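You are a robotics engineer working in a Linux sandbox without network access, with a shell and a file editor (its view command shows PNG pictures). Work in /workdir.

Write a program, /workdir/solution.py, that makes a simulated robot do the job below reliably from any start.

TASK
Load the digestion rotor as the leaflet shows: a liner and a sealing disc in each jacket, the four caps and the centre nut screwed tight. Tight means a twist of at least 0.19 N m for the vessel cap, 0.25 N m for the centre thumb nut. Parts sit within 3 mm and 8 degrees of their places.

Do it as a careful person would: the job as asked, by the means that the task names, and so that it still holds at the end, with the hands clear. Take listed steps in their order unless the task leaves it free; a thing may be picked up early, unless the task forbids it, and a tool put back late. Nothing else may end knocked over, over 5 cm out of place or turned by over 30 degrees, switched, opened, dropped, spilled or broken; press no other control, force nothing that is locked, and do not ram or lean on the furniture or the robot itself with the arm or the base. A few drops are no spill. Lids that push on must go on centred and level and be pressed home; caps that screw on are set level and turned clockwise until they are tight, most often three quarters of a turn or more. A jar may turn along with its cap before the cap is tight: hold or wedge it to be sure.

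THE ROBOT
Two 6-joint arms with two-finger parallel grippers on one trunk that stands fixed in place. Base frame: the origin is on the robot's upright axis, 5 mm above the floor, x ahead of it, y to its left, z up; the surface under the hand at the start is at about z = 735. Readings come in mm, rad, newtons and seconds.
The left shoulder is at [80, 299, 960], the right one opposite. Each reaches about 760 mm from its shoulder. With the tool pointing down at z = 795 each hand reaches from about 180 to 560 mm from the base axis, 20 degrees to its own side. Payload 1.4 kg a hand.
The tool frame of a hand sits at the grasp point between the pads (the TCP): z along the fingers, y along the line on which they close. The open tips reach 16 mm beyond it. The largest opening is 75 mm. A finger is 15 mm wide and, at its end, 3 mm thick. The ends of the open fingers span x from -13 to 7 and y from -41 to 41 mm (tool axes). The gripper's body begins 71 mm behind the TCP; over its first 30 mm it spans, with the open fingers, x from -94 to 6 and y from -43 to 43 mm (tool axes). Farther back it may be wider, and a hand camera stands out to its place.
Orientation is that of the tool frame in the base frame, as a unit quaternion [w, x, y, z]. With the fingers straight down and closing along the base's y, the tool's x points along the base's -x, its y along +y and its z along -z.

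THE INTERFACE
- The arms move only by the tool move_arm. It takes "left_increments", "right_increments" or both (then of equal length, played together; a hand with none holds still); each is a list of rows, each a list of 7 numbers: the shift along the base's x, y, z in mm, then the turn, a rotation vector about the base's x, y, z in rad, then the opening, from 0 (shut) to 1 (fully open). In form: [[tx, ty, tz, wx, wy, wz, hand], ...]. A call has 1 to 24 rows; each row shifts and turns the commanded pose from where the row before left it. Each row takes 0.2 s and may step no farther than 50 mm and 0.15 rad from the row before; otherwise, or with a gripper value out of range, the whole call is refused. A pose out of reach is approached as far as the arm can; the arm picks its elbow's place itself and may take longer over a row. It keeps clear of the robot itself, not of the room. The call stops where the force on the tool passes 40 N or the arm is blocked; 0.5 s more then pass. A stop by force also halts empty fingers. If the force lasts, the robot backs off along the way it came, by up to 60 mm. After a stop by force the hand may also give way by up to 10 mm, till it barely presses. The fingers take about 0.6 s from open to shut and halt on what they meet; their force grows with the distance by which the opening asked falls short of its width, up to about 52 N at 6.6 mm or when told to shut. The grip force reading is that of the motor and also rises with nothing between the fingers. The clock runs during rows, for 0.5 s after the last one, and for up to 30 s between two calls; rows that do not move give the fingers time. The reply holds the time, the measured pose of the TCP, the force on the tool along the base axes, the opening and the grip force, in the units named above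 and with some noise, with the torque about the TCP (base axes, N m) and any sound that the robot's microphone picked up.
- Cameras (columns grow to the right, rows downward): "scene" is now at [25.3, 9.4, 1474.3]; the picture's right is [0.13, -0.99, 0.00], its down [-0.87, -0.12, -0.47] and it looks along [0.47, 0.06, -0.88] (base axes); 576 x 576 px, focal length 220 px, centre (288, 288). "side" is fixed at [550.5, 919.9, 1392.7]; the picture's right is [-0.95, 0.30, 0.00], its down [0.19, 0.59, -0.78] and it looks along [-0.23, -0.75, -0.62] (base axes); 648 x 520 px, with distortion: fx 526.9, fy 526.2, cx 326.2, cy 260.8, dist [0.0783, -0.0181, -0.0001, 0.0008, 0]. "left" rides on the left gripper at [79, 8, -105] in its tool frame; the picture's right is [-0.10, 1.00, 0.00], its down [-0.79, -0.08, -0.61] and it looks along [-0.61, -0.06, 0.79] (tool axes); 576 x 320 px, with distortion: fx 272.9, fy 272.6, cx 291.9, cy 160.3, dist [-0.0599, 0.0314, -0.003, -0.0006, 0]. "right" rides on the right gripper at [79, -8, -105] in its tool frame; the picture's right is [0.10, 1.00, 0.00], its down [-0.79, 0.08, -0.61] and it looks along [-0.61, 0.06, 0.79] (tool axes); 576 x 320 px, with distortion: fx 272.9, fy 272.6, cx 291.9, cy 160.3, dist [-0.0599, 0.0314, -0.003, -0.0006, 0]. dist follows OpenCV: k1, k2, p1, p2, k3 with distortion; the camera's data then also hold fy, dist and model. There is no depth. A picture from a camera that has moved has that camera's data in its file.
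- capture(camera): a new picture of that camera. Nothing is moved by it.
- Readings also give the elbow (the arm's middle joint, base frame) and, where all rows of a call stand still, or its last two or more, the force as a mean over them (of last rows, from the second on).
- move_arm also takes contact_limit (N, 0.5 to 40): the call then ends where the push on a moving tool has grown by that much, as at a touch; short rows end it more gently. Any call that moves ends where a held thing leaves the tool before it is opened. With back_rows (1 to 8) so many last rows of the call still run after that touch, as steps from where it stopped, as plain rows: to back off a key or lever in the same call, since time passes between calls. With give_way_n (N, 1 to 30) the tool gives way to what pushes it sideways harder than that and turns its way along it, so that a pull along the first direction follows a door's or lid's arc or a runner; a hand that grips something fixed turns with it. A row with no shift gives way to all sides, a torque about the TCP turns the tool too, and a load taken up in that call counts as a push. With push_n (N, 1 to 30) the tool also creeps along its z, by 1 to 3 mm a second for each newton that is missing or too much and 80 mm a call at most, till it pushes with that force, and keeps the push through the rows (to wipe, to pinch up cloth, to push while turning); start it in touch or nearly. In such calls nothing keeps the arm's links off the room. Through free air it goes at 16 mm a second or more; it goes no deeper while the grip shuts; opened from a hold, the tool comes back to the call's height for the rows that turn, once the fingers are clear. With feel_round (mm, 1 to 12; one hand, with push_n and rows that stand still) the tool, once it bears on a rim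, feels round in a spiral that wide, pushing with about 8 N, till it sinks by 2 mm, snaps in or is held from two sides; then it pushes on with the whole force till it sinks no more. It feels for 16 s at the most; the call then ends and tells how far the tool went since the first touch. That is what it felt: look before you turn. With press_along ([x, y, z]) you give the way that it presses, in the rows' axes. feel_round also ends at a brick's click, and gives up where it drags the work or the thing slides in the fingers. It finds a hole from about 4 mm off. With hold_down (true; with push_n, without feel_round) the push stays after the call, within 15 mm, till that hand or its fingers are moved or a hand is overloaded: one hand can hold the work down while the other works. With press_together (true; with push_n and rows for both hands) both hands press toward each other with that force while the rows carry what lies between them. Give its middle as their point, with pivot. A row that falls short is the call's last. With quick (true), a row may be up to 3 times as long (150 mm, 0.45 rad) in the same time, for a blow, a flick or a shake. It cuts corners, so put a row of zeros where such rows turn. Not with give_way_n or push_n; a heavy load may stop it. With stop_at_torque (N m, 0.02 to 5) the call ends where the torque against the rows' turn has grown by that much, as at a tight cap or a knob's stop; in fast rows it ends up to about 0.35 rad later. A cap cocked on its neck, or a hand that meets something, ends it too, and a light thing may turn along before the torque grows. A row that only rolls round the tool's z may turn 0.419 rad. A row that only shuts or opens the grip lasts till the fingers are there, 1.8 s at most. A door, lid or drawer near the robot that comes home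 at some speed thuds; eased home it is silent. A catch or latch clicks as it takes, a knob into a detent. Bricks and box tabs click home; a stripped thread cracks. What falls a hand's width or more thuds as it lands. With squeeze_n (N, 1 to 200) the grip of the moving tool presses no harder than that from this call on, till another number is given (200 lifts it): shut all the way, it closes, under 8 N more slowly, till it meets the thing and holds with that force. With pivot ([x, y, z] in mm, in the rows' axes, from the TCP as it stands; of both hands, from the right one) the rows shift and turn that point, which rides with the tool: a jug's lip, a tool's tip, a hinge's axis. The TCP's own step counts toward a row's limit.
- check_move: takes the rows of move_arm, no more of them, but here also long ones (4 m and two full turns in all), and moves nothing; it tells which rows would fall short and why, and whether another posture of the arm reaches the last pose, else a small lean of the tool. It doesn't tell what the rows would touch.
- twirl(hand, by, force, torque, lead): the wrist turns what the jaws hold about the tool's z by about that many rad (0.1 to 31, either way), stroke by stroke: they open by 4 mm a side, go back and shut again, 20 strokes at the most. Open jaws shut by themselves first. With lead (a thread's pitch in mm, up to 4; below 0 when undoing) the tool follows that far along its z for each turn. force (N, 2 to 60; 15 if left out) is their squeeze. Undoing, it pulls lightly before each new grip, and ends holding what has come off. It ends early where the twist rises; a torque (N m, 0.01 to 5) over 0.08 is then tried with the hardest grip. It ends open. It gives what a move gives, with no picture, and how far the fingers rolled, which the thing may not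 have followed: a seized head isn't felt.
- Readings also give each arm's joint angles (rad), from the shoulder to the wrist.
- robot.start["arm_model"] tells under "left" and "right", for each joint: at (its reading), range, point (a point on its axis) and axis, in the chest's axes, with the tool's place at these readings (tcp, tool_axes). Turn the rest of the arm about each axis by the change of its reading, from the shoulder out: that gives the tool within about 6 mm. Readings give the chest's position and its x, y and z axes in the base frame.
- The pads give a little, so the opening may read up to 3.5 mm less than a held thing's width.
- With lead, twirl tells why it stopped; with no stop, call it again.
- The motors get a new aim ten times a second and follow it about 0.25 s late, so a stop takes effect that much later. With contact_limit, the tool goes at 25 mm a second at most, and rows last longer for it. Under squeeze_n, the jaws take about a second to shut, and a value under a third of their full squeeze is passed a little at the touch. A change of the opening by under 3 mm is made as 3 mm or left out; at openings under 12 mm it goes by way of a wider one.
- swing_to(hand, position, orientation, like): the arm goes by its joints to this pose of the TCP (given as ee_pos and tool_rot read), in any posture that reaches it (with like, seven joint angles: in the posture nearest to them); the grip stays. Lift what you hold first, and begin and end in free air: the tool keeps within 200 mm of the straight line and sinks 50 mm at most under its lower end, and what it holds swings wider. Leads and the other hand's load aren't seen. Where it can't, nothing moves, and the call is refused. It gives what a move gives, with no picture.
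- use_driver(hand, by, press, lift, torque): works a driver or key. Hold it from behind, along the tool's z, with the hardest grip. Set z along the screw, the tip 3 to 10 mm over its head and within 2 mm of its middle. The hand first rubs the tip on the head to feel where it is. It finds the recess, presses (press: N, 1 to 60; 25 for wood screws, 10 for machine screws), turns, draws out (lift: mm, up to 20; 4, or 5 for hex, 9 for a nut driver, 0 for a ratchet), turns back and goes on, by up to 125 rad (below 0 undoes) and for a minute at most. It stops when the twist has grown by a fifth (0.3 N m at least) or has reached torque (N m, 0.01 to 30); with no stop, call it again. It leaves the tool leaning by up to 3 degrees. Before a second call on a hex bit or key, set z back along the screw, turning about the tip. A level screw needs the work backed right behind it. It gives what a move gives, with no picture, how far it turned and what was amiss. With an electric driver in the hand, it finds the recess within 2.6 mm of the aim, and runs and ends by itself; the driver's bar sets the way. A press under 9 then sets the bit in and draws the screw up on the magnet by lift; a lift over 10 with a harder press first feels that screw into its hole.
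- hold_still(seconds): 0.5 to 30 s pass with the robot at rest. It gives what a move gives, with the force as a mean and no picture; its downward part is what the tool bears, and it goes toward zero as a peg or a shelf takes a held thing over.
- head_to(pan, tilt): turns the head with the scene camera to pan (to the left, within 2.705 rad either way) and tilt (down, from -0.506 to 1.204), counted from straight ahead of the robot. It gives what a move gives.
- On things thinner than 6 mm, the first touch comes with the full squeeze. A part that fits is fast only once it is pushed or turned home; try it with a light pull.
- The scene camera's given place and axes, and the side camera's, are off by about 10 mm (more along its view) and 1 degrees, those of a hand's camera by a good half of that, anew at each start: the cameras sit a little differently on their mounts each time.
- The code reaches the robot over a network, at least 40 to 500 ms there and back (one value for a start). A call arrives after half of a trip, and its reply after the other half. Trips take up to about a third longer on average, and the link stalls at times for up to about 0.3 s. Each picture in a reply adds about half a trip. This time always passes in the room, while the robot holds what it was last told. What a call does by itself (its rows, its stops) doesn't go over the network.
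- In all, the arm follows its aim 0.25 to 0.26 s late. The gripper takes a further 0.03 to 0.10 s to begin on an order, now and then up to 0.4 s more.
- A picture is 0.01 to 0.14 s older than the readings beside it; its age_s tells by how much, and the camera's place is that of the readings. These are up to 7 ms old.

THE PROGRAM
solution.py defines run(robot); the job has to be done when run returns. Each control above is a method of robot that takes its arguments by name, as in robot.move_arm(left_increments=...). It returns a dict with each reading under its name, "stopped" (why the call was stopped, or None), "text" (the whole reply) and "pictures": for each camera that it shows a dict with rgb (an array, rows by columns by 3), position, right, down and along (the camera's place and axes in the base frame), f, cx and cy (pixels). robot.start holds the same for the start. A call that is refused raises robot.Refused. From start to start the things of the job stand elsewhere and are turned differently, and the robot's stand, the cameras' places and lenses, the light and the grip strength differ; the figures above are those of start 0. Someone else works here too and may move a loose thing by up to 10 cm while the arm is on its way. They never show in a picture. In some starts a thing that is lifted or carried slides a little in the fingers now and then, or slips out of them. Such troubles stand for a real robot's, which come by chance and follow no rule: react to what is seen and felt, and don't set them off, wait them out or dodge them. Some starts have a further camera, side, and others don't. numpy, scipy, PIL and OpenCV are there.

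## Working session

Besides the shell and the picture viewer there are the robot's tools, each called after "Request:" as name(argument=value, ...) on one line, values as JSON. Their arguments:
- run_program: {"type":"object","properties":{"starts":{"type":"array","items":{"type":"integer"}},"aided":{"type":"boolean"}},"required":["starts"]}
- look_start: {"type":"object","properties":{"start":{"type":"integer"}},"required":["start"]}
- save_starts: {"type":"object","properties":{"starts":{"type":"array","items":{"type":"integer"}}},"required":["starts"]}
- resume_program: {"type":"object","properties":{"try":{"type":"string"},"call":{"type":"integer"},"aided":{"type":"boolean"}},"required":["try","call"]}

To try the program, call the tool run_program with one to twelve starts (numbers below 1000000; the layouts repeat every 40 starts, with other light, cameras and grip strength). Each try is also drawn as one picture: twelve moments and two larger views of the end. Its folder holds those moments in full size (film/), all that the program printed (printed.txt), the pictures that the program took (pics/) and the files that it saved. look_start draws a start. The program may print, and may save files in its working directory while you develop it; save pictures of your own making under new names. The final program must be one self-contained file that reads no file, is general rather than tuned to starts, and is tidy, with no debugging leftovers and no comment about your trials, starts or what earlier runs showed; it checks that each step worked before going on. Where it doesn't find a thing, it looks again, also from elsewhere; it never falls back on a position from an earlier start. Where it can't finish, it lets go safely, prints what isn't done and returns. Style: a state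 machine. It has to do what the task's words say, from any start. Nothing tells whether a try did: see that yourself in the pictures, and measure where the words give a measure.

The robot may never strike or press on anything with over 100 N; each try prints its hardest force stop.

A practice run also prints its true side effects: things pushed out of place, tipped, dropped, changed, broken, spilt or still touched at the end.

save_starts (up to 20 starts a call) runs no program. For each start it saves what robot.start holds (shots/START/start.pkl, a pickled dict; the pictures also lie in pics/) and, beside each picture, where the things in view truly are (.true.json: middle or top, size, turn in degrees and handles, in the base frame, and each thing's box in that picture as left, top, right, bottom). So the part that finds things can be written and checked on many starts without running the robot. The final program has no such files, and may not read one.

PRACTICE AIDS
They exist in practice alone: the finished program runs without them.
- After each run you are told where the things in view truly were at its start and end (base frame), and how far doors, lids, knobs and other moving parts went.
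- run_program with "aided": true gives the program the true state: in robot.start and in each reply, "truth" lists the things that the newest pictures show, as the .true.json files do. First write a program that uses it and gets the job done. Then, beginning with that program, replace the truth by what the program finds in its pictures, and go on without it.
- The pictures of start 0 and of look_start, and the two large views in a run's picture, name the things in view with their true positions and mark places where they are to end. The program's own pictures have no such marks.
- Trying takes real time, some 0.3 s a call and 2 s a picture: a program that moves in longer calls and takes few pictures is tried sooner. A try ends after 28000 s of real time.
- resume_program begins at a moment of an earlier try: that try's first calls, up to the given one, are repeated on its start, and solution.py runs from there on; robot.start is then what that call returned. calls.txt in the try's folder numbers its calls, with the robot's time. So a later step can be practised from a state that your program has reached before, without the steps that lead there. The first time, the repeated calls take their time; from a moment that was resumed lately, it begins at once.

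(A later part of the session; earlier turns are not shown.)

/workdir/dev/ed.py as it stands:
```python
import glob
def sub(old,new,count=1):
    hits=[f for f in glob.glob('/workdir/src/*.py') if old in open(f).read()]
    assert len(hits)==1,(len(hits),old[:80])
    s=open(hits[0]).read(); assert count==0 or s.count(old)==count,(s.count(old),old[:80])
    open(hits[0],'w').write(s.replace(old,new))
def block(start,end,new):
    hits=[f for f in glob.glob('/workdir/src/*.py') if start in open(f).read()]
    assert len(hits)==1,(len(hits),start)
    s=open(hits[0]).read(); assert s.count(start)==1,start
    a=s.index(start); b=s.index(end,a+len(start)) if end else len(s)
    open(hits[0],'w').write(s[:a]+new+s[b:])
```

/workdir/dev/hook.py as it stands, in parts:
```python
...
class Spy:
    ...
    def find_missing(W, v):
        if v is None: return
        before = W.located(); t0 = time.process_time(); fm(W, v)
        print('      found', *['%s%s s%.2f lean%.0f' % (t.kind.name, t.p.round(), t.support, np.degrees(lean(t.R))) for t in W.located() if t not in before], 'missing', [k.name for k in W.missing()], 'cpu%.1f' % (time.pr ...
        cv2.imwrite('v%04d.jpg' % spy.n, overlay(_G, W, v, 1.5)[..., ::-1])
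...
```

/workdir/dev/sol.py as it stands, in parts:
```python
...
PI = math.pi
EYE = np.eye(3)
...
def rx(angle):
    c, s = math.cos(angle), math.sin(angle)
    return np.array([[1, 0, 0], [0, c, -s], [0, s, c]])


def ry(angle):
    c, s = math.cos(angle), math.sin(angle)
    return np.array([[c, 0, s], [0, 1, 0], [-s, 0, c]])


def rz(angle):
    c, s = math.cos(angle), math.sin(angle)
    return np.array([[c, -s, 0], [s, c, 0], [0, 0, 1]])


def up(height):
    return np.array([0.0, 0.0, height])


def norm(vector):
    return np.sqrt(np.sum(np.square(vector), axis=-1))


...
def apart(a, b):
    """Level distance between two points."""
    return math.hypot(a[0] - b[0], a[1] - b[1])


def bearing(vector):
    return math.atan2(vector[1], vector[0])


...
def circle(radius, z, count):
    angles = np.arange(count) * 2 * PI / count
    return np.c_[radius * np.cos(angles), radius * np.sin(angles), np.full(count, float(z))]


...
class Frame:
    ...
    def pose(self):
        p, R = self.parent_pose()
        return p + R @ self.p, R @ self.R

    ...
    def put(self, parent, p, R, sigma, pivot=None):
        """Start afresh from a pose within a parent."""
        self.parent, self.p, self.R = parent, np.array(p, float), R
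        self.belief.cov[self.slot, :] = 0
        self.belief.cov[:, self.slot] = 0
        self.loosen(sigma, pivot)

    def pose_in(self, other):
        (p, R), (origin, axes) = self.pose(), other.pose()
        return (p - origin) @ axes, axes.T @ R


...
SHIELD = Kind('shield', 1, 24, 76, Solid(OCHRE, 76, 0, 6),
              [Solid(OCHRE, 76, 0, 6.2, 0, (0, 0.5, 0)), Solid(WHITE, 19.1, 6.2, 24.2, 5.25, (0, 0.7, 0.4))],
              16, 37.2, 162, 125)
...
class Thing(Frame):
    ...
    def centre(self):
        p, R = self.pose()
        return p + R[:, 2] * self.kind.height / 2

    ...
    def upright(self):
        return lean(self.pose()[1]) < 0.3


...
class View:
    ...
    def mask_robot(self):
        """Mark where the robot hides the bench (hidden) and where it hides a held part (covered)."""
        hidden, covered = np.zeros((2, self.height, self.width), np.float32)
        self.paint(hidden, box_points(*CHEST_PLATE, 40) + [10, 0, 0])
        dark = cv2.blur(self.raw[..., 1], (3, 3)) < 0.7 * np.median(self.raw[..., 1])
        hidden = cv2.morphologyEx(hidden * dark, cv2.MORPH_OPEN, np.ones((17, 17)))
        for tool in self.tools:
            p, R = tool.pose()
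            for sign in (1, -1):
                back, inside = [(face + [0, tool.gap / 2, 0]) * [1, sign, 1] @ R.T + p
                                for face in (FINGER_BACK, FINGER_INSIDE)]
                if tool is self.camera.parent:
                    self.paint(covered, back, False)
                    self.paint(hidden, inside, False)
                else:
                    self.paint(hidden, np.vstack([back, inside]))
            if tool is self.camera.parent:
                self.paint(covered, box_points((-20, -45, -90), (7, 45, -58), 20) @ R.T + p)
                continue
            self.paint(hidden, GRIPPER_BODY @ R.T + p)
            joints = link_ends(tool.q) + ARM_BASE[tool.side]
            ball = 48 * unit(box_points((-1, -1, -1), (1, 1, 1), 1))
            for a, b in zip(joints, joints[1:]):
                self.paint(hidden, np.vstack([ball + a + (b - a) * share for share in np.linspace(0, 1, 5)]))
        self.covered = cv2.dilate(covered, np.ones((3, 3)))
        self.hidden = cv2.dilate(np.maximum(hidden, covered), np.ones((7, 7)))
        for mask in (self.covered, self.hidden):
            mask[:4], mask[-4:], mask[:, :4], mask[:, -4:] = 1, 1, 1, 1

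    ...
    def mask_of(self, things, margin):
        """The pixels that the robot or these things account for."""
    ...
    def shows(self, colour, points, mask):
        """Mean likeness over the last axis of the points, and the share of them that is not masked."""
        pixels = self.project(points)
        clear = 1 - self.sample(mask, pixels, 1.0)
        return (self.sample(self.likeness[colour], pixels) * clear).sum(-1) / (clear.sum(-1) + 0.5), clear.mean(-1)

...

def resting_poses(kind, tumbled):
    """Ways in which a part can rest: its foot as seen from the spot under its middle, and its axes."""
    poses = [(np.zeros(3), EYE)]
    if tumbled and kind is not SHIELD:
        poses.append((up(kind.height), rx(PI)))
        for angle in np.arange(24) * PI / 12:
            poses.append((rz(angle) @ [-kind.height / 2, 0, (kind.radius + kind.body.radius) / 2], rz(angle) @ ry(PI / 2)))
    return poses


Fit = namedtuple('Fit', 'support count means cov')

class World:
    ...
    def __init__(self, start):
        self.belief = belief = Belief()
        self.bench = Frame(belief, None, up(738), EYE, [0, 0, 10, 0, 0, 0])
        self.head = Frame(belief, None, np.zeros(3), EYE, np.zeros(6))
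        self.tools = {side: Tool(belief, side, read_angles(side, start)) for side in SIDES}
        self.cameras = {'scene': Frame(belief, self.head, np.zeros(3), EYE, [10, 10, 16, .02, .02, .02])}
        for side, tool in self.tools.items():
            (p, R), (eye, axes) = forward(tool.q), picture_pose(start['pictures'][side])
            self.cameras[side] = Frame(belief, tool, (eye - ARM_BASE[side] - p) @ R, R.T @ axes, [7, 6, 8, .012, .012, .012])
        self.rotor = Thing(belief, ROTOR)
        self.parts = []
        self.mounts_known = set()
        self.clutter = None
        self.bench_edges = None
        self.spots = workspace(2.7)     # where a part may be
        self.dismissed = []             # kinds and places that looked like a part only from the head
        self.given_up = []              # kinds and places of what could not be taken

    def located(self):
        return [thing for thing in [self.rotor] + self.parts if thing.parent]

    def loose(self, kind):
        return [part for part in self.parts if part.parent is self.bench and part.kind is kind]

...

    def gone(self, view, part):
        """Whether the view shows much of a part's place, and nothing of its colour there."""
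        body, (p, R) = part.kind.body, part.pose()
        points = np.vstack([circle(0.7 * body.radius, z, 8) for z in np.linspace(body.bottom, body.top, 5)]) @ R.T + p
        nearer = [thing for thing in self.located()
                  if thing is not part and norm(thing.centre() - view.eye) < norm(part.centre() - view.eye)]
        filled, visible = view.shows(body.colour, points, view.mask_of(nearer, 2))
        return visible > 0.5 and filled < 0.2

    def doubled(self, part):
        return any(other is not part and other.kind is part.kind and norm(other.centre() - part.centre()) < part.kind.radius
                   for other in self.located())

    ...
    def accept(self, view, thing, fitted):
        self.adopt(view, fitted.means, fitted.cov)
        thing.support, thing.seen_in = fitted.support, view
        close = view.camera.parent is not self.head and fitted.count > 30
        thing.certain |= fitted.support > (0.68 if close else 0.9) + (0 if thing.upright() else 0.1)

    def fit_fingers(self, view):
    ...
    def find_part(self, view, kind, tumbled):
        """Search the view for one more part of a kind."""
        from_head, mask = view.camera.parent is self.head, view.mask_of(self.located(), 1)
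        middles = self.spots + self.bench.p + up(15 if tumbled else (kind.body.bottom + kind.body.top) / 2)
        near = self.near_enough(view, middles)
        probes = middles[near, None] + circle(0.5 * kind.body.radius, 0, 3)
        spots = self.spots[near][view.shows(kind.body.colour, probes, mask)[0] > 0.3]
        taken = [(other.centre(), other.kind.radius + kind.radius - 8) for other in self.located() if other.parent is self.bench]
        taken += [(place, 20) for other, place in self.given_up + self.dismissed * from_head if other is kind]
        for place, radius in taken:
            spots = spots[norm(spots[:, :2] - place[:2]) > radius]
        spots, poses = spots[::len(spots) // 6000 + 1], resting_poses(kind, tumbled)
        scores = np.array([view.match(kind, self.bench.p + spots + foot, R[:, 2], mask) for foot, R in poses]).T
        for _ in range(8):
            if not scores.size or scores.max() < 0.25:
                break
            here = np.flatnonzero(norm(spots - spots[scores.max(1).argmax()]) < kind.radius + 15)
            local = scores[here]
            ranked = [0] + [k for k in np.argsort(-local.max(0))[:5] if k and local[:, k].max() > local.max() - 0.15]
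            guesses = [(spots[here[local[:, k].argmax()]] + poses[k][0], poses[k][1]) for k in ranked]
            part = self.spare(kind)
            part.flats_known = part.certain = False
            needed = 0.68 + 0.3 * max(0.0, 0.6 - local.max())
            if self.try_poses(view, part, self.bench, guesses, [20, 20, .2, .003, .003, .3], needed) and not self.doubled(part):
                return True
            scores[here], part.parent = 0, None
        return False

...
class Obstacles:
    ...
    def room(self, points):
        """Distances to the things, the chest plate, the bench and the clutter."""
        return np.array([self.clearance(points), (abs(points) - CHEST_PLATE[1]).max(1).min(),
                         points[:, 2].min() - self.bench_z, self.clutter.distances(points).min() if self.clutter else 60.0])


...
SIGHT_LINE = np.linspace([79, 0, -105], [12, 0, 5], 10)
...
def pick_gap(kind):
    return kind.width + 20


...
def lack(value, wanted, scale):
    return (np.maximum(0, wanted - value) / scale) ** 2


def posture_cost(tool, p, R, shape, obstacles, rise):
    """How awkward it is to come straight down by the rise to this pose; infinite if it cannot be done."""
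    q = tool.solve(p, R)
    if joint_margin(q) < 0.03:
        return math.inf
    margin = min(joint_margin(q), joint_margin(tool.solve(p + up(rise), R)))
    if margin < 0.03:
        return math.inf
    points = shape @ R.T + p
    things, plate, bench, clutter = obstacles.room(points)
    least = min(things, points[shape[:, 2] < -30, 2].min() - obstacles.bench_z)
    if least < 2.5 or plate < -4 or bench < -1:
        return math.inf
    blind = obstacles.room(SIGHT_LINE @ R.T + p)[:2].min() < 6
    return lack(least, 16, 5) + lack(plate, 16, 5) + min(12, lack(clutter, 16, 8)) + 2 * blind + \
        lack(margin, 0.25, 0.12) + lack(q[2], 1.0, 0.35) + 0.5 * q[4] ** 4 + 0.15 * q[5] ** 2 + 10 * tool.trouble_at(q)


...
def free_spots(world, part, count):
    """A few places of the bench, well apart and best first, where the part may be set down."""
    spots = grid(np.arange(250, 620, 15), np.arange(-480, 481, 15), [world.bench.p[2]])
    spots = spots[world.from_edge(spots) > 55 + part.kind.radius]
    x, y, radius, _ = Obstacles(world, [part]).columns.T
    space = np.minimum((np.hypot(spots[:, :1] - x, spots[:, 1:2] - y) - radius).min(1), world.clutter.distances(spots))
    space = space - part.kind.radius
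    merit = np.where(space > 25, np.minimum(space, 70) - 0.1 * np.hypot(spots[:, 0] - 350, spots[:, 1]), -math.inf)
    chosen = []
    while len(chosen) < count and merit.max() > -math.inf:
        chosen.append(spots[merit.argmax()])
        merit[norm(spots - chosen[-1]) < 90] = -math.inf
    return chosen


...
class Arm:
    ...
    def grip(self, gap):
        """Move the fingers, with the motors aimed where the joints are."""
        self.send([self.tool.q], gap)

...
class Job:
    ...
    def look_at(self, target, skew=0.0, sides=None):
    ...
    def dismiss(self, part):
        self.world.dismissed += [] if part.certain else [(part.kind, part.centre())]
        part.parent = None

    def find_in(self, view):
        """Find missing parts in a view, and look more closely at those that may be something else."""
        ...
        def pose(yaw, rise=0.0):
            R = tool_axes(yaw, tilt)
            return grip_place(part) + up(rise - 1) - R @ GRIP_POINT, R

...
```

```bash
cd /workdir && sed -n 1,300p src/80_job.py
```

```text
# ---------------------------------------------------------------- the job

# A place for one part: the thing that takes it, and the foot of the seated part in that thing's frame.
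Seat = namedtuple('Seat', 'kind base foot')
Thread = namedtuple('Thread', 'angle length torque')
THREADS = {CAP.name: Thread(6 * PI, 7.5, 0.19), NUT.name: Thread(12.16 * PI, 7.6, 0.25)}


class Job:
    """The state machine: each state is a method that returns the next state."""

    def __init__(self, robot):
        self.robot, self.world = robot, World(robot.start)
        self.arms = {}
        self.arms.update({side: Arm(robot, self.world, side, self.arms) for side in SIDES})
        self.arm = self.arms['left']
        self.plan = None
        self.tight = set()
        self.turned = 0.0           # how far the cap or nut in work has been turned
        self.found = 0              # how many things the last search left located
        self.setbacks = Counter()   # by part and state
        self.failed = []            # plans that did not work

    def run(self):
        state = self.survey
        while state:
            try:
                state = state()
            except (Stopped, self.robot.Refused) as trouble:
                print('A move did not go through:', trouble)
                state = self.recover if self.may_retry(None, 'move', 40) else \
                    self.finish if self.may_retry(None, 'finish', 3) else self.report

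    # ---- looking

    def use(self, side):
        if side != self.arm.side:
            self.arm.park()
        self.arm = self.arms[side]
        return self.arm

    def glance(self):
        return self.world.observe('scene', self.robot.capture(camera='scene')['pictures']['scene'])

    def overview(self):
        for arm in self.arms.values():
            arm.park()
        return self.glance()

    def look_at(self, target, skew=0.0, sides=None):
        sides = sides or sorted(SIDES, key=lambda side: side != self.arm.side)
        side, q = viewing_angles(self.world, sides, target, skew)
        if side is None:
            return None
        arm = self.use(side)
        arm.gap = FULL_GAP
        arm.travel(q)
        return arm.look()

    def dismiss(self, part):
        self.world.dismissed += [] if part.certain else [(part.kind, part.centre())]
        part.parent = None

    def find_in(self, view):
        """Find missing parts in a view, and look more closely at those that may be something else."""
        world = self.world
        world.find_missing(view)
        for part, place in [(part, part.centre()) for part in world.parts if part.parent is world.bench]:
            for skew in (0, 0.8):
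                view = None if part.certain else self.look_at(place, skew)
                if not part.certain:
                    self.dismiss(part)
                    world.find_missing(view)

    # ---- planning

    def may_retry(self, part, step, limit):
        self.setbacks[part, step] += 1
        return self.setbacks[part, step] <= limit

    def failures(self, part):
        return [plan for plan in self.failed if plan.part is part]

    def taking_costs(self, part):
        costs = bench_costs(self.world, part, grip_place(part))
        for plan in self.failures(part):
            likeness = np.exp(-(wrap(YAWS - plan.yaw) / 0.5) ** 2 - ((TILTS[:, None] - plan.tilt) / 0.3) ** 2)
            costs[SIDES.index(plan.side)] += 2 * likeness
            costs += 1
        return costs

    def seated(self, kind, base=None):
        return [part for part in self.world.parts
                if part.kind is kind and isinstance(part.parent, Thing) and base in (None, part.parent)]

    def slack(self):
        return [part for part in self.seated(CAP) + self.seated(NUT) if part not in self.tight]

    def open_seats(self, kind):
        rotor = self.world.rotor
        if kind is JACKET:
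            return [Seat(kind, rotor, socket + up(kind.seat)) for socket in SOCKETS
                    if all(apart(socket, jacket.p) > 20 for jacket in self.seated(JACKET))]
        bases, floor = ([rotor], 0) if kind.count == 1 else (self.seated(JACKET), JACKET.seat)
        return [Seat(kind, base, up(kind.seat - floor)) for base in bases if not self.seated(kind, base)]

    def around(self, kind, base):
        """The obstacles for a hand that works on a part of this kind: all but the stack that the part is on."""
        if base is self.world.rotor:
            return Obstacles(self.world, [] if kind is JACKET else [base] + self.seated(kind))
        return Obstacles(self.world, [base] + [part for part in self.world.parts if part.parent is base])

    @staticmethod
    def place_of(seat):
        p, R = seat.base.pose()
        mouth = p + R @ (seat.foot + up(seat.kind.entry - seat.kind.seat))
        return mouth - up(seat.kind.entry - seat.kind.seat)

    def make_plan(self, parts, seats):
        """The cheapest way to bring one of the upright parts to one of the seats, if need be by way of the bench."""
        world, kind = self.world, parts[0].kind
        taking = [self.taking_costs(part) for part in parts]
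        putting = [posture_costs(world, self.place_of(seat) + up(kind.grip), release_gap(kind),
                                 self.around(kind, seat.base), kind.entry - kind.seat + 22) + low_view(kind) for seat in seats]
        plans = []
        for part, take in zip(parts, taking):
            turn = bearing(world.rotor.R[:, 0]) - bearing(part.R[:, 0]) if part.flats_known else None
            for seat, put in zip(seats, putting):
                cost, side, tilt, yaw = best_pair(take, put, turn)
                plans.append(Plan(cost + (side != self.arm.side), part, side, tilt, yaw, seat))
        if min(plan.cost for plan in plans) > 6:
            part, take = min(zip(parts, taking), key=lambda pair: pair[1].min())
            plans.append(plan_relay(world, part, take, putting))
        return cheapest(plans)

    def plan_ahead(self):
        """How to bring out, while there is still room, a part that the loaded rotor would shut in."""
        world, (middle, _) = self.world, self.world.rotor.pose()
        loaded = Obstacles(world, world.parts, [(*middle[:2], SHIELD.radius, middle[2] + SHIELD.seat)])
        for part in world.parts:
            if part.parent is world.bench and part.upright() and apart(part.p, middle) < 300 and \
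                    posture_costs(world, grip_place(part), pick_gap(part.kind), loaded, HOVER).min() > 15:
                plan = plan_relay(world, part, self.taking_costs(part), [low_view(part.kind)[None]])
                plan = plan if plan.cost < DRAG_COST else cheapest([plan, plan_dragging(world, part)])
                if plan.cost < math.inf and self.may_retry(part, 'ahead', 6):
                    return plan
        return NO_PLAN

    def plan_step(self, kind):
        """How to seat the next part of a kind, or else how to stand one up or draw one out."""
        parts = [part for part in self.world.loose(kind) if len(self.failures(part)) < 10]
        parts = [part for part in parts if part.p[2] > 14 and part.upright()] or parts
        upright = [part for part in parts if part.upright()]
        plans = [self.make_plan(upright, self.open_seats(kind))] if upright else []
        if cheapest(plans).cost > DRAG_COST:
            plans += [plan_righting(self.world, part) for part in parts if part not in upright]
        if cheapest(plans).cost > DRAG_COST:
            plans += [plan_dragging(self.world, part) for part in parts if part.p[2] < 50 and self.setbacks[part, 'drag'] < 8]
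        return cheapest(plans)

    def holding_pose(self, foot, yaw):
        """The pose of the tool, at this yaw, that holds its part upright with the foot there."""
        part = self.arm.held()
        R = tool_axes(0, math.atan2(-part.R[0, 2], -part.R[2, 2]))
        swing = np.cross(R @ part.R[:, 2], up(1))
        R = rz(yaw) @ rotm(unit(swing) * lean(R @ part.R)) @ R
        return foot - R @ part.p, R

    def matching_yaw(self, yaw):
        """The nearest yaw of the tool at which a held jacket's flats match the sockets'."""
        part = self.arm.held()
        if part.kind is not JACKET or not self.plan.seat:
            return yaw
        flats = self.holding_pose(np.zeros(3), yaw)[1] @ part.R[:, 0]
        return yaw + wrap(bearing(self.world.rotor.R[:, 0]) - bearing(flats), PI / 3)

    def best_holding_yaw(self, foot, obstacles, rise):
        shape = hand_points(release_gap(self.arm.held().kind))
        yaws = {round(wrap(self.matching_yaw(yaw)), 4) for yaw in YAWS}
        cost, yaw = min((posture_cost(self.arm.tool, *self.holding_pose(foot, yaw), shape, obstacles, rise), yaw)
                        for yaw in yaws)
        return yaw if cost < math.inf else None

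    def over_seat(self, height):
        """The pose that holds the part over its seat; after two misses the aim is varied."""
        misses = self.setbacks[self.plan.part, 'insert']
        shift = rz(2.4 * misses) @ [0.6 * misses * (misses > 1), 0, height]
        return self.holding_pose(self.place_of(self.plan.seat) + shift, self.matching_yaw(self.plan.yaw))

    def height_over_seat(self):
        return self.plan.part.pose()[0][2] - self.place_of(self.plan.seat)[2]

    def touched_rotor(self, hard=1.0):
        self.world.rotor.loosen(hard * np.array([.5, .5, 0, 0, 0, .01]))

    def misfit(self, foot, allowed):
        """Look at the part just let go: how far it is from sitting level with its foot there. None if it is gone."""
        world, part, base = self.world, self.plan.part, self.plan.seat.base
        R, misfit = rz(bearing(part.pose_in(base)[1][:, 0])), 0.0
        part.put(world.bench, *part.pose_in(world.bench), [3, 3, 4, .06, .06, .05])
        view = self.arm.look()
        world.find_seated(view, part, base, foot, R)
        if part.seen_in is view:
            p, axes = part.pose_in(base)
            misfit = max(p[2] - foot[2], 22 * lean(axes), 0.4 * apart(p, foot))
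        if misfit < allowed:
            part.put(base, foot, R, [.3, .3, .1, 0, 0, .02] if base is world.rotor else np.zeros(6))
        return misfit if part.seen_in is view or not world.gone(view, part) else None

    def take_back(self, lost=False):
        """Count a part that does not sit in its seat as loose, or as lost."""
        part, bench = self.plan.part, self.world.bench
        part.put(bench, *part.pose_in(bench), [2, 2, 2, .05, .05, .05])
        if lost:
            self.dismiss(part)
        self.failed.append(self.plan)
        return self.choose

    def give_up(self, kind):
        """Forget the loose parts of a kind, of which none can be taken, and search for others."""
        world = self.world
        world.dismissed, world.given_up = [], [(kind, part.centre()) for part in world.loose(kind)]
        for part in world.loose(kind):
            part.parent = None
        self.failed.clear()
        return self.search

    def turn(self, target):
        """Turn the seated cap or nut stroke by stroke until it has been turned so far clockwise in all.

        True if the twist has stopped the hand twice running before that."""
        part, seat, kind = self.plan.part, self.plan.seat, self.plan.part.kind
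        thread, sense, stops = THREADS[kind.name], np.sign(target - self.turned), 0
        lowest = self.place_of(seat) + up(kind.grip - thread.length)
        costs = posture_costs(self.world, lowest, release_gap(kind), self.around(kind, seat.base), 35)
        side, tilt, low, high = best_stroke(costs, self.arm.side)
        arm, middle = self.use(side), (low + high) / 2

        def pose(yaw, rise=0.0):
            R = tool_axes(yaw, tilt)
            return grip_place(part) + up(rise - 1) - R @ GRIP_POINT, R

        def arc(start, end, step, rise=0.0):
            yaws = np.linspace(start, end, math.ceil(abs(end - start) / step) + 1)[1:]
            path = [arm.tool.solve(*pose(yaw, rise)) for yaw in yaws]
            if any(q is None for q in path):
                raise Stopped('the stroke is out of reach')
            return path

        def yaw_now():
            return middle + wrap(tool_yaw(arm.tool.pose()[1]) - middle)

        arm.gap = release_gap(kind)
        arm.reach(*pose(middle, 28))
        arm.look()
        if arm.off_by(*pose(middle, 28), GRIP_POINT) > 20:
            raise Stopped('the rotor has moved')
        arm.settle(*pose(middle, 28), GRIP_POINT, 3.5)
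        arm.glide((*pose(middle), 6))
        while stops < 2 and sense * (target - self.turned) > 0:
            start, end = middle + sense * (high - middle) * np.array([not stops, -1])
            arm.follow(arc(yaw_now(), start, 0.3), quick=True)
            self.touched_rotor(1 + 4 * stops)
            arm.look()
            arm.settle(*pose(start), GRIP_POINT, 2.5)
            arm.grip(0)
            start = yaw_now()
            brisk = 0 if stops else thread.angle - 1 - self.turned
            slow_from = end if sense < 0 else max(end, start - max(0.08, brisk))
            try:
                arm.follow(arc(start, slow_from, 0.22, -1.5 * sense) + arc(slow_from, end, 0.04, -1.5), free=False,
                           quick=True, stop_at_torque=thread.torque + (0.05 if sense > 0 else 0.5))
                stops = 0
            except Stopped:
                stops = stops + 1 if abs(start - yaw_now()) < 0.35 or sense > 0 and self.turned > thread.angle + 1 else 1
            self.turned += start - yaw_now()
            part.p = seat.foot - up(thread.length * np.clip(self.turned / thread.angle, 0, 1))
            arm.grip(release_gap(kind))
        arm.rise(30)
        self.touched_rotor(5)
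        return stops == 2

    def abandon(self):
        """Note that the plan did not work, and get the hand free for another."""
        self.failed.append(self.plan)
        if self.arm.held():
            self.plan.part.flats_known = False
            return self.set_down
        self.arm.rise(HOVER)
        return self.choose

    # ---- states

    def survey(self):
        """Find everything from above, then learn each arm's errors by looking at the rotor."""
        world = self.world
        for side in SIDES:
            world.fit_fingers(world.view(side, self.robot.start['pictures'][side]))
        view = self.overview()
        world.find_bench(view)
```

```bash
cd /workdir && sed -n 301,600p src/80_job.py
```

```text
        world.find_missing(view)
        world.clutter = Clutter(world, view)
        for spot in grid((420, 560, 280), (0, 180, -180, 360, -360), [world.bench.p[2] + 30]):
            if world.rotor.parent is None:
                self.look_at(spot)
        if world.rotor.parent is None:
            return self.finish
        for side in ('right', 'left'):
            for skew in (0.8, -0.8):
                self.look_at(world.rotor.pose()[0] + up(30), skew, [side])
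        return self.search

    def search(self):
        """Look for what is missing from the head, then from the hands till every spot of the bench has been seen."""
        world = self.world
        for _ in range(3):
            dismissed, view = len(world.dismissed), self.overview()
            self.find_in(view)
            if len(world.dismissed) == dismissed:
                break
        spots = 30 * np.unique(np.rint(world.spots / 30), axis=0) + world.bench.p + up(10)
        for thing in world.located():
            spots = spots[norm(spots[:, :2] - thing.centre()[:2]) > thing.kind.radius + 12]
        unlikely = 400.0 * world.plainly_shown(view, spots) + 10 * np.maximum(0, CHEST_PLATE[1][0] - spots[:, 0]) + \
            (norm(spots[:, :2] - self.plan.part.centre()[:2]) if self.plan else spots[:, 0] - spots[:, 1] / 4)
        spots, skew = spots[np.argsort(unlikely)], (0, 0.8, -0.8)[self.setbacks[None, 'search'] % 3]
        while len(spots) and world.missing():
            view = self.look_at(spots[0], skew)
            seen = world.plainly_shown(view, spots) | (norm(spots - spots[0]) < 45) if view else np.arange(len(spots)) == 0
            spots = spots[~seen]
            self.find_in(view)
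        self.found = len(world.located())
        return self.choose

    def choose(self):
        """Take the leaflet's next step."""
        world = self.world
        self.glance()
        if len(world.located()) < self.found:
            return self.search
        kind = next((kind for kind in LEAFLET_ORDER if self.open_seats(kind)), None)
        plan = self.plan_ahead() if kind is JACKET and not self.seated(JACKET) else NO_PLAN
        plan = plan if plan.cost < math.inf else self.plan_step(kind)
        if plan.cost == math.inf:
            return self.give_up(kind) if kind and self.may_retry(None, 'search', 4) else self.finish
        self.plan = plan
        if plan.dragging is not None:
            return self.drag
        return self.inspect if kind is JACKET and plan.seat and not plan.part.flats_known else self.approach

    def drag(self):
        """Set the shut fingertips on the part and draw it along the bench."""
        plan, part, (offset, R) = self.plan, self.plan.part, self.plan.dragging
        arm = self.use(plan.side)
        self.setbacks[part, 'drag'] += 1
        arm.gap, step = DRAG_GAP, (plan.spot - top_of(part)) / 5
        arm.reach(top_of(part) + offset + up(25), R)
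        part.loosen([2, 2, 0, 0, 0, 0])
        arm.look()
        if part.parent is None or arm.off_by(top_of(part) + offset + up(25), R, GRIP_POINT) > 15:
            return self.choose
        start = top_of(part) + offset
        arm.settle(start + up(9), R, GRIP_POINT, 2)
        arm.glide((start - up(9), R, 4), free=False)
        for count in range(1, 6):
            arm.glide((start + count * step - up(9), R, 4), free=False)
            part.put(self.world.bench, part.p + step / 2, part.R, [6, 6, .2, .003, .003, .1])
            view = arm.look()
            if part.seen_in is not view or apart(arm.tool.pose()[0], top_of(part) + offset) > 6:
                break
        part.flats_known = False
        arm.rise(HOVER)
        arm.look()
        return self.choose

    def inspect(self):
        """See how the jacket's foot is turned, and plan the grasp accordingly."""
        jacket = self.plan.part
        for skew in (0, 0.9, -0.9):
            if jacket.parent and not jacket.flats_known:
                view = self.look_at(jacket.pose()[0] + up(20), skew, [self.plan.side])
                if view and jacket.seen_in is view:
                    self.world.find_flats(view, jacket)
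        if jacket.parent:
            self.plan = self.make_plan([jacket], self.open_seats(JACKET))
        return self.approach if jacket.parent and self.plan.cost < math.inf else self.choose

    def approach(self):
        """Bring the open hand over the part and look at it closely."""
        plan, part = self.plan, self.plan.part
        arm = self.use(plan.side)
        expected, R = grip_place(part), tool_axes(plan.yaw, plan.tilt)
        arm.gap = pick_gap(part.kind)
        arm.reach(expected + up(HOVER) - R @ GRIP_POINT, R)
        part.loosen([2, 2, 0, 0, 0, 0])
        view = arm.look()
        if part.seen_in is view and self.world.find_ends(view, part):
            return self.choose if self.may_retry(part, 'ends', 8) else self.abandon()
        if part.seen_in is view and apart(grip_place(part), expected) < 12:
            return self.grasp
        self.failed.append(plan)
        if part.seen_in is not view:
            self.dismiss(part)
            self.world.find_missing(view)
        return self.choose

    def grasp(self):
        """Lower the fingers round the part, shut them, check the width between them, and lift."""
        arm, part, kind = self.arm, self.plan.part, self.plan.part.kind
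        expected, R = grip_place(part), tool_axes(self.plan.yaw, self.plan.tilt)
        arm.glide((expected + up(24) - R @ GRIP_POINT, R, 10), (expected - R @ GRIP_POINT, R, 6))
        view = arm.look()
        part.parent = self.world.bench      # from so low down, something else may hide it
        if arm.off_by(grip_place(part) - R @ GRIP_POINT, R, GRIP_POINT) > 10:
            return self.abandon()
        if kind is JACKET and part.seen_in is view:
            self.world.find_flats(view, part)
        arm.settle(grip_place(part) - R @ GRIP_POINT, R, GRIP_POINT, 1.8)
        arm.grip(0)
        if abs(arm.tool.gap - kind.width) > 4:
            arm.grip(pick_gap(kind))
            return self.abandon()
        p, axes = part.pose_in(arm.tool)
        p[1] -= (p + axes[:, 2] * kind.grip)[1]
        part.put(arm.tool, p, axes, [1, .4, 1, .012, .015, .02], GRIP_POINT)
        arm.rise(40)
        self.setbacks[part, 'insert'] = self.setbacks[part, 'align'] = 0
        return self.carry if self.plan.seat else self.set_down

    def set_down(self):
        """Put the held part on a free spot, to take it again in a better way."""
        world, arm, part, laying = self.world, self.arm, self.arm.held(), self.plan.laying
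        spots = ([] if self.plan.spot is None else [self.plan.spot]) + free_spots(world, part, 12)
        self.plan = self.plan._replace(seat=None)
        for spot in spots:
            yaw = self.best_holding_yaw(spot, Obstacles(world), HOVER)
            if yaw is not None or laying is not None:
                break
        else:
            spot, laying = part.centre(), arm.tool.pose()[1]

        def pose(height):
            place = np.r_[spot[:2], world.bench.p[2] + height]
            if laying is None:
                return self.holding_pose(place, yaw)
            points = carried_points(part) @ laying.T
            return place - np.r_[points[:, :2].mean(0), points[:, 2].min()], laying

        arm.reach(*pose(30))
        arm.look()
        arm.glide((*pose(8), 10), (*pose(-2), 3), free=False)
        p, R = part.pose_in(world.bench)
        arm.grip(pick_gap(part.kind))
        if laying is None:
            p, R = p * [1, 1, 0], rz(bearing(R[:, 0]))
        part.put(world.bench, p, R, [3, 3, .2, .003, .003, .1])
        arm.rise(HOVER)
        arm.look()
        return self.choose

    def carry(self):
        arm, seat, kind = self.arm, self.plan.seat, self.plan.part.kind
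        rise = kind.entry - kind.seat + 22
        yaw = self.best_holding_yaw(self.place_of(seat), self.around(kind, seat.base), rise)
        if yaw is None:
            return self.set_down
        self.plan = self.plan._replace(yaw=yaw)
        arm.reach(*self.over_seat(rise))
        return self.align

    def align(self):
        """Look at the held part and its seat together, and bring the one just over the other."""
        arm, part = self.arm, self.plan.part
        height = part.kind.entry - part.kind.seat + 5
        for count in range(4):
            view = arm.look()
            if part.seen_in is not view and not self.world.find_held(view, part):
                return self.abandon()
            if part.kind is JACKET and not part.flats_known:
                self.world.find_flats(view, part)
            if arm.off_by(*self.over_seat(self.height_over_seat()), np.array([-50, 0, -100])) > 20:
                return self.carry if self.may_retry(part, 'align', 8) else self.abandon()
            if count and arm.off_by(*self.over_seat(height), part.p) < 1.3:
                break
            arm.settle(*self.over_seat(height), part.p, 1.3)
        return self.insert

    def insert(self):
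        """Lower the part into its seat, twisting a jacket till its flats match; if it does not go in, aim again."""
        arm, part = self.arm, self.plan.part
        entry, keyed = part.kind.entry - part.kind.seat, part.kind is JACKET
        home = min(0.6 * entry, 7)
        arm.glide((*self.over_seat(max(-4, entry - 11)), 2.5), free=False)
        if keyed or entry > 8 and self.height_over_seat() < entry - 4.5:
            arm.glide((*self.over_seat(-3), 6), free=False)
        for twist in (0.05, 0.05, 0.05, -0.2, -0.05, -0.05, 0.15):
            if keyed and self.height_over_seat() > home:
                part.R = part.R @ rz(twist)
                arm.glide((*self.over_seat(-3), 6), free=False)
        self.touched_rotor()
        if self.height_over_seat() < home:
            return self.release
        arm.rise(entry + 9 - self.height_over_seat(), 6)
        return self.align if self.may_retry(part, 'insert', 3 * part.flats_known if keyed else 6) else self.abandon()

    def release(self):
        arm, part = self.arm, self.plan.part
        arm.grip(part.kind.width + 3.5)
        arm.grip(release_gap(part.kind))
        part.put(self.world.bench, *part.pose_in(self.world.bench), [2, 2, 2, .05, .05, .05])
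        arm.rise(30)
        return self.check

    def check(self):
        """See that the part sits in its seat; a cap or the nut may stand a little proud until its thread catches."""
        threaded = self.plan.part.kind.name in THREADS
        allowed, self.turned = 3.4 if threaded else 2.4, 0.0
        misfit = self.misfit(self.plan.seat.foot, allowed)
        if misfit is None or misfit >= allowed:
            return self.take_back(lost=misfit is None)
        return self.screw if threaded else self.choose

    def screw(self):
        """Turn a cap or the nut until it is tight, and see that it has gone down its thread."""
        thread = THREADS[self.plan.part.kind.name]
        stopped = self.turn(thread.angle + 20)
        allowed = 5.0 if self.turned > thread.angle - 2 else 2.4
        misfit = self.misfit(self.plan.seat.foot - up(thread.length), allowed)
        if misfit is None:
            return self.take_back(lost=True)
        if not stopped or misfit >= allowed:
            return self.unscrew
        self.tight.add(self.plan.part)
        return self.choose

    def unscrew(self):
        """Undo a cap or nut that has jammed or not caught, to set it on afresh."""
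        self.turned = min(self.turned, THREADS[self.plan.part.kind.name].angle)
        return self.finish if self.turn(-3) else self.take_back()

    def recover(self):
        """After a move has ended early, back away and find out how things stand."""
        arm, plan, part = self.arm, self.plan, self.arm.held()
        self.touched_rotor(5)
        if part and not arm.empty():
            arm.rise(40)
            return self.carry if plan.seat and self.may_retry(part, 'align', 8) else self.abandon()
        if part:
            part.put(None, *part.pose(), np.zeros(6))
        arm.grip(min(FULL_GAP, max(arm.gap, release_gap(plan.part.kind) if plan else 0)))
        if part and plan.seat and apart(part.p, self.place_of(plan.seat)) < 8:
            arm.rise(15)
            return self.check
        arm.rise(40)
        if plan and plan.part in self.slack():
            return self.screw
        self.failed += [plan] if plan and not part else []
        return self.choose

    def finish(self):
        """Put down what is held and take the hands away."""
        if self.arm.held():
            self.set_down()
        for arm in self.arms.values():
            arm.park()
        return self.report

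    def report(self):
        undone = ['%d x %s not in place' % (kind.count - len(self.seated(kind)), kind.name)
                  for kind in LEAFLET_ORDER if len(self.seated(kind)) < kind.count]
        undone += ['a %s not tight' % part.kind.name for part in self.slack()]
        print('Not done: ' + ', '.join(undone) if undone else 'The rotor is loaded; the caps and the nut are tight.')


def run(robot):
    Job(robot).run()
```

```bash
cd /workdir/dev && cat > e70.py <<'EOF'
from ed import *
# 1 blind penalty
sub('''    blind = obstacles.room(SIGHT_LINE @ R.T + p)[:2].min() < 6
    return lack(least, 16, 5) + lack(plate, 16, 5) + min(12, lack(clutter, 16, 8)) + 2 * blind + \\''',
'''    blind = (obstacles.room(SIGHT_LINE @ R.T + p)[:2] < 6) @ [2, 12]
    return lack(least, 16, 5) + lack(plate, 16, 5) + min(12, lack(clutter, 16, 8)) + blind + \\''')
sub('''        dark = cv2.blur(self.raw[..., 1], (3, 3)) < 0.7 * np.median(self.raw[..., 1])
''','''        dark = cv2.blur(self.raw[..., 1], (3, 3)) < 0.7 * np.median(np.r_[self.raw[hidden == 0, 1], 110])
''')
# 2 showing
block('''    def gone(self, view, part):''','''    def doubled(''','''    def showing(self, view, part):
        """How much of a part's colour the view shows at its place, and how much of that place is visible."""
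        body, (p, R) = part.kind.body, part.pose()
        points = np.vstack([circle(0.7 * body.radius, z, 8) for z in np.linspace(body.bottom, body.top, 5)]) @ R.T + p
        nearer = [thing for thing in self.located()
                  if thing is not part and norm(thing.centre() - view.eye) < norm(part.centre() - view.eye)]
        return view.shows(body.colour, points, view.mask_of(nearer, 2))

    def gone(self, view, part):
        filled, visible = self.showing(view, part)
        return visible > 0.5 and filled < 0.2

    def dismissals(self, kind, place):
        return sum(other is kind and apart(spot, place) < 25 for other, spot in self.dismissed)

''')
sub('''        thing.certain |= fitted.support > (0.68 if close else 0.9) + (0 if thing.upright() else 0.1)
''','''        if thing.upright():
            thing.certain |= fitted.support > (0.68 if close else 0.9)
        else:
            thing.certain |= close and fitted.support > 0.75 and self.showing(view, thing)[1] > 0.9
''')
sub('''        taken += [(place, 20) for other, place in self.given_up + self.dismissed * from_head if other is kind]
''','''        taken += [(place, 20) for _, place in self.dismissed if self.dismissals(kind, place) >= (1 if from_head else 3)]
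''')
sub('''        self.dismissed = []             # kinds and places that looked like a part only from the head
        self.given_up = []              # kinds and places of what could not be taken
''','''        self.dismissed = []             # kinds and places of finds that a closer look did not bear out
''')
block('''    def find_in(self, view):''','''    # ---- planning''','''    def find_in(self, view):
        """Find missing parts in a view, and look more closely at those that may be something else."""
        world = self.world
        for _ in range(30):
            world.find_missing(view)
            part = next((part for part in world.parts if part.parent is world.bench and not part.certain), None)
            if part is None:
                break
            view = self.look_at(part.centre(), SKEWS[world.dismissals(part.kind, part.centre()) % 3])
            if part.certain:
                view = None
            else:
                self.dismiss(part)

''')
sub('''        world.dismissed, world.given_up = [], [(kind, part.centre()) for part in world.loose(kind)]
''','''        world.dismissed = 3 * [(kind, part.centre()) for part in world.loose(kind)]
''')
sub('''(0, 0.8, -0.8)[self.setbacks[None, 'search'] % 3]''','''SKEWS[self.setbacks[None, 'search'] % 3]''')
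sub('''        for skew in (0, 0.9, -0.9):
''','''        for skew in SKEWS:
''')
sub('''THREADS = {''','''SKEWS = (0.0, 0.8, -0.8)     # directions to look from, counted from the line between the shoulder and the thing
THREADS = {''')
sub('''        if part.seen_in is not view:
            self.dismiss(part)
            self.world.find_missing(view)
        return self.choose
''','''        if part.seen_in is not view and self.world.showing(view, part)[1] > 0.4:
            self.dismiss(part)
            self.find_in(view)
        return self.choose
''')
# 4 resting pose
block('''def resting_poses(''','''Fit = namedtuple''','''def resting_pose(kind, axis):
    """How a part rests with its axis about so: its foot as seen from the spot under its middle, and its axes."""
    if abs(axis[2]) > 0.7:
        return (np.zeros(3), EYE) if axis[2] > 0 else (up(kind.height), rx(PI))
    R = rz(bearing(axis))
    return R @ [-kind.height / 2, 0, (kind.radius + kind.body.radius) / 2], R @ ry(PI / 2)


''')
sub('''        spots, poses = spots[::len(spots) // 6000 + 1], resting_poses(kind, tumbled)
''','''        axes = [up(1), up(-1), *circle(1, 0, 24)] if tumbled and kind is not SHIELD else [up(1)]
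        spots, poses = spots[::len(spots) // 6000 + 1], [resting_pose(kind, axis) for axis in axes]
''')
sub('''        p, R = part.pose_in(world.bench)
        arm.grip(pick_gap(part.kind))
        if laying is None:
            p, R = p * [1, 1, 0], rz(bearing(R[:, 0]))
        part.put(world.bench, p, R, [3, 3, .2, .003, .003, .1])
''','''        middle, R = part.centre() * [1, 1, 0], part.pose()[1]
        foot, axes = resting_pose(part.kind, R[:, 2])
        arm.grip(pick_gap(part.kind))
        part.put(world.bench, middle + foot, axes @ rz(bearing(R[:, 0] @ axes)), [3, 3, .2, .003, .003, .1])
''')
sub('''    merit = np.where(space > 25, np.minimum(space, 70) - 0.1 * np.hypot(spots[:, 0] - 350, spots[:, 1]), -math.inf)
''','''    remote = np.hypot(spots[:, 0] - 350, spots[:, 1]) + 4 * np.maximum(0, 310 - spots[:, 0])
    merit = np.where(space > 25, np.minimum(space, 70) - 0.1 * remote, -math.inf)
''')
EOF
python e70.py; grep -n "resting_poses\|given_up\|self.failed\|failures(" ../src/*.py dbg.py hook.py; cat dbg.py | head -120
```

```text
../src/80_job.py:23:        self.failed = []            # plans that did not work
../src/80_job.py:85:    def failures(self, part):
../src/80_job.py:86:        return [plan for plan in self.failed if plan.part is part]
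../src/80_job.py:90:        for plan in self.failures(part):
../src/80_job.py:155:        parts = [part for part in self.world.loose(kind) if len(self.failures(part)) < 10]
../src/80_job.py:220:        self.failed.append(self.plan)
../src/80_job.py:229:        self.failed.clear()
../src/80_job.py:289:        self.failed.append(self.plan)
../src/80_job.py:405:        self.failed.append(plan)
../src/80_job.py:560:        self.failed += [plan] if plan and not part else []
"""drawing helpers (development only)"""
import numpy as np, cv2
def overlay(S, W, view, sc=2):
    im=cv2.resize(np.clip(view.rgb,0,255).astype(np.uint8),None,fx=sc,fy=sc,interpolation=cv2.INTER_CUBIC)
    scene=W.located(); labels=[]
    hand=view.camera.parent is not W.head
    outs=[S.Outline.of_thing(view,t,scene) for t in scene if (t.centre()-view.eye)@view.axes[:,2]>20]
    if hand: outs.append(S.Outline.of_fingers(view,view.camera.parent))
    for o in outs:
        if len(o.points)<1: continue
        o.search(2); px=S.Outline.trace(view,o.frame,o.points,o.tangents)[1]; good=(o.trust>0.15)&(abs(o.misses())<1.3)
        for u,g in zip(px,good): cv2.circle(im,tuple(int(round((v+.5)*sc*16-8)) for v in u),12,(0,255,0) if g else (255,0,255),-1,cv2.LINE_AA,4)
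        if hasattr(o.frame,'kind'): labels.append((px.mean(0)*sc,'%s%d%s'%(o.frame.kind.name.split()[-1][0],100*o.support(),'!' if o.frame.seen_in is not view else '')))
    if hand: im=np.ascontiguousarray(im[::-1,::-1])
    for u,t in labels:
        if hand: u=np.array(im.shape[1::-1])-u
        cv2.putText(im,t,(int(u[0])+8,int(u[1])-8),0,.4,(255,255,0),1,cv2.LINE_AA)
    return im
NAMES={'pressure jacket':'jacket','sample liner':'liner','sealing disc':'sealing disc','vessel cap':'cap','rotor shield':'shield'}
```

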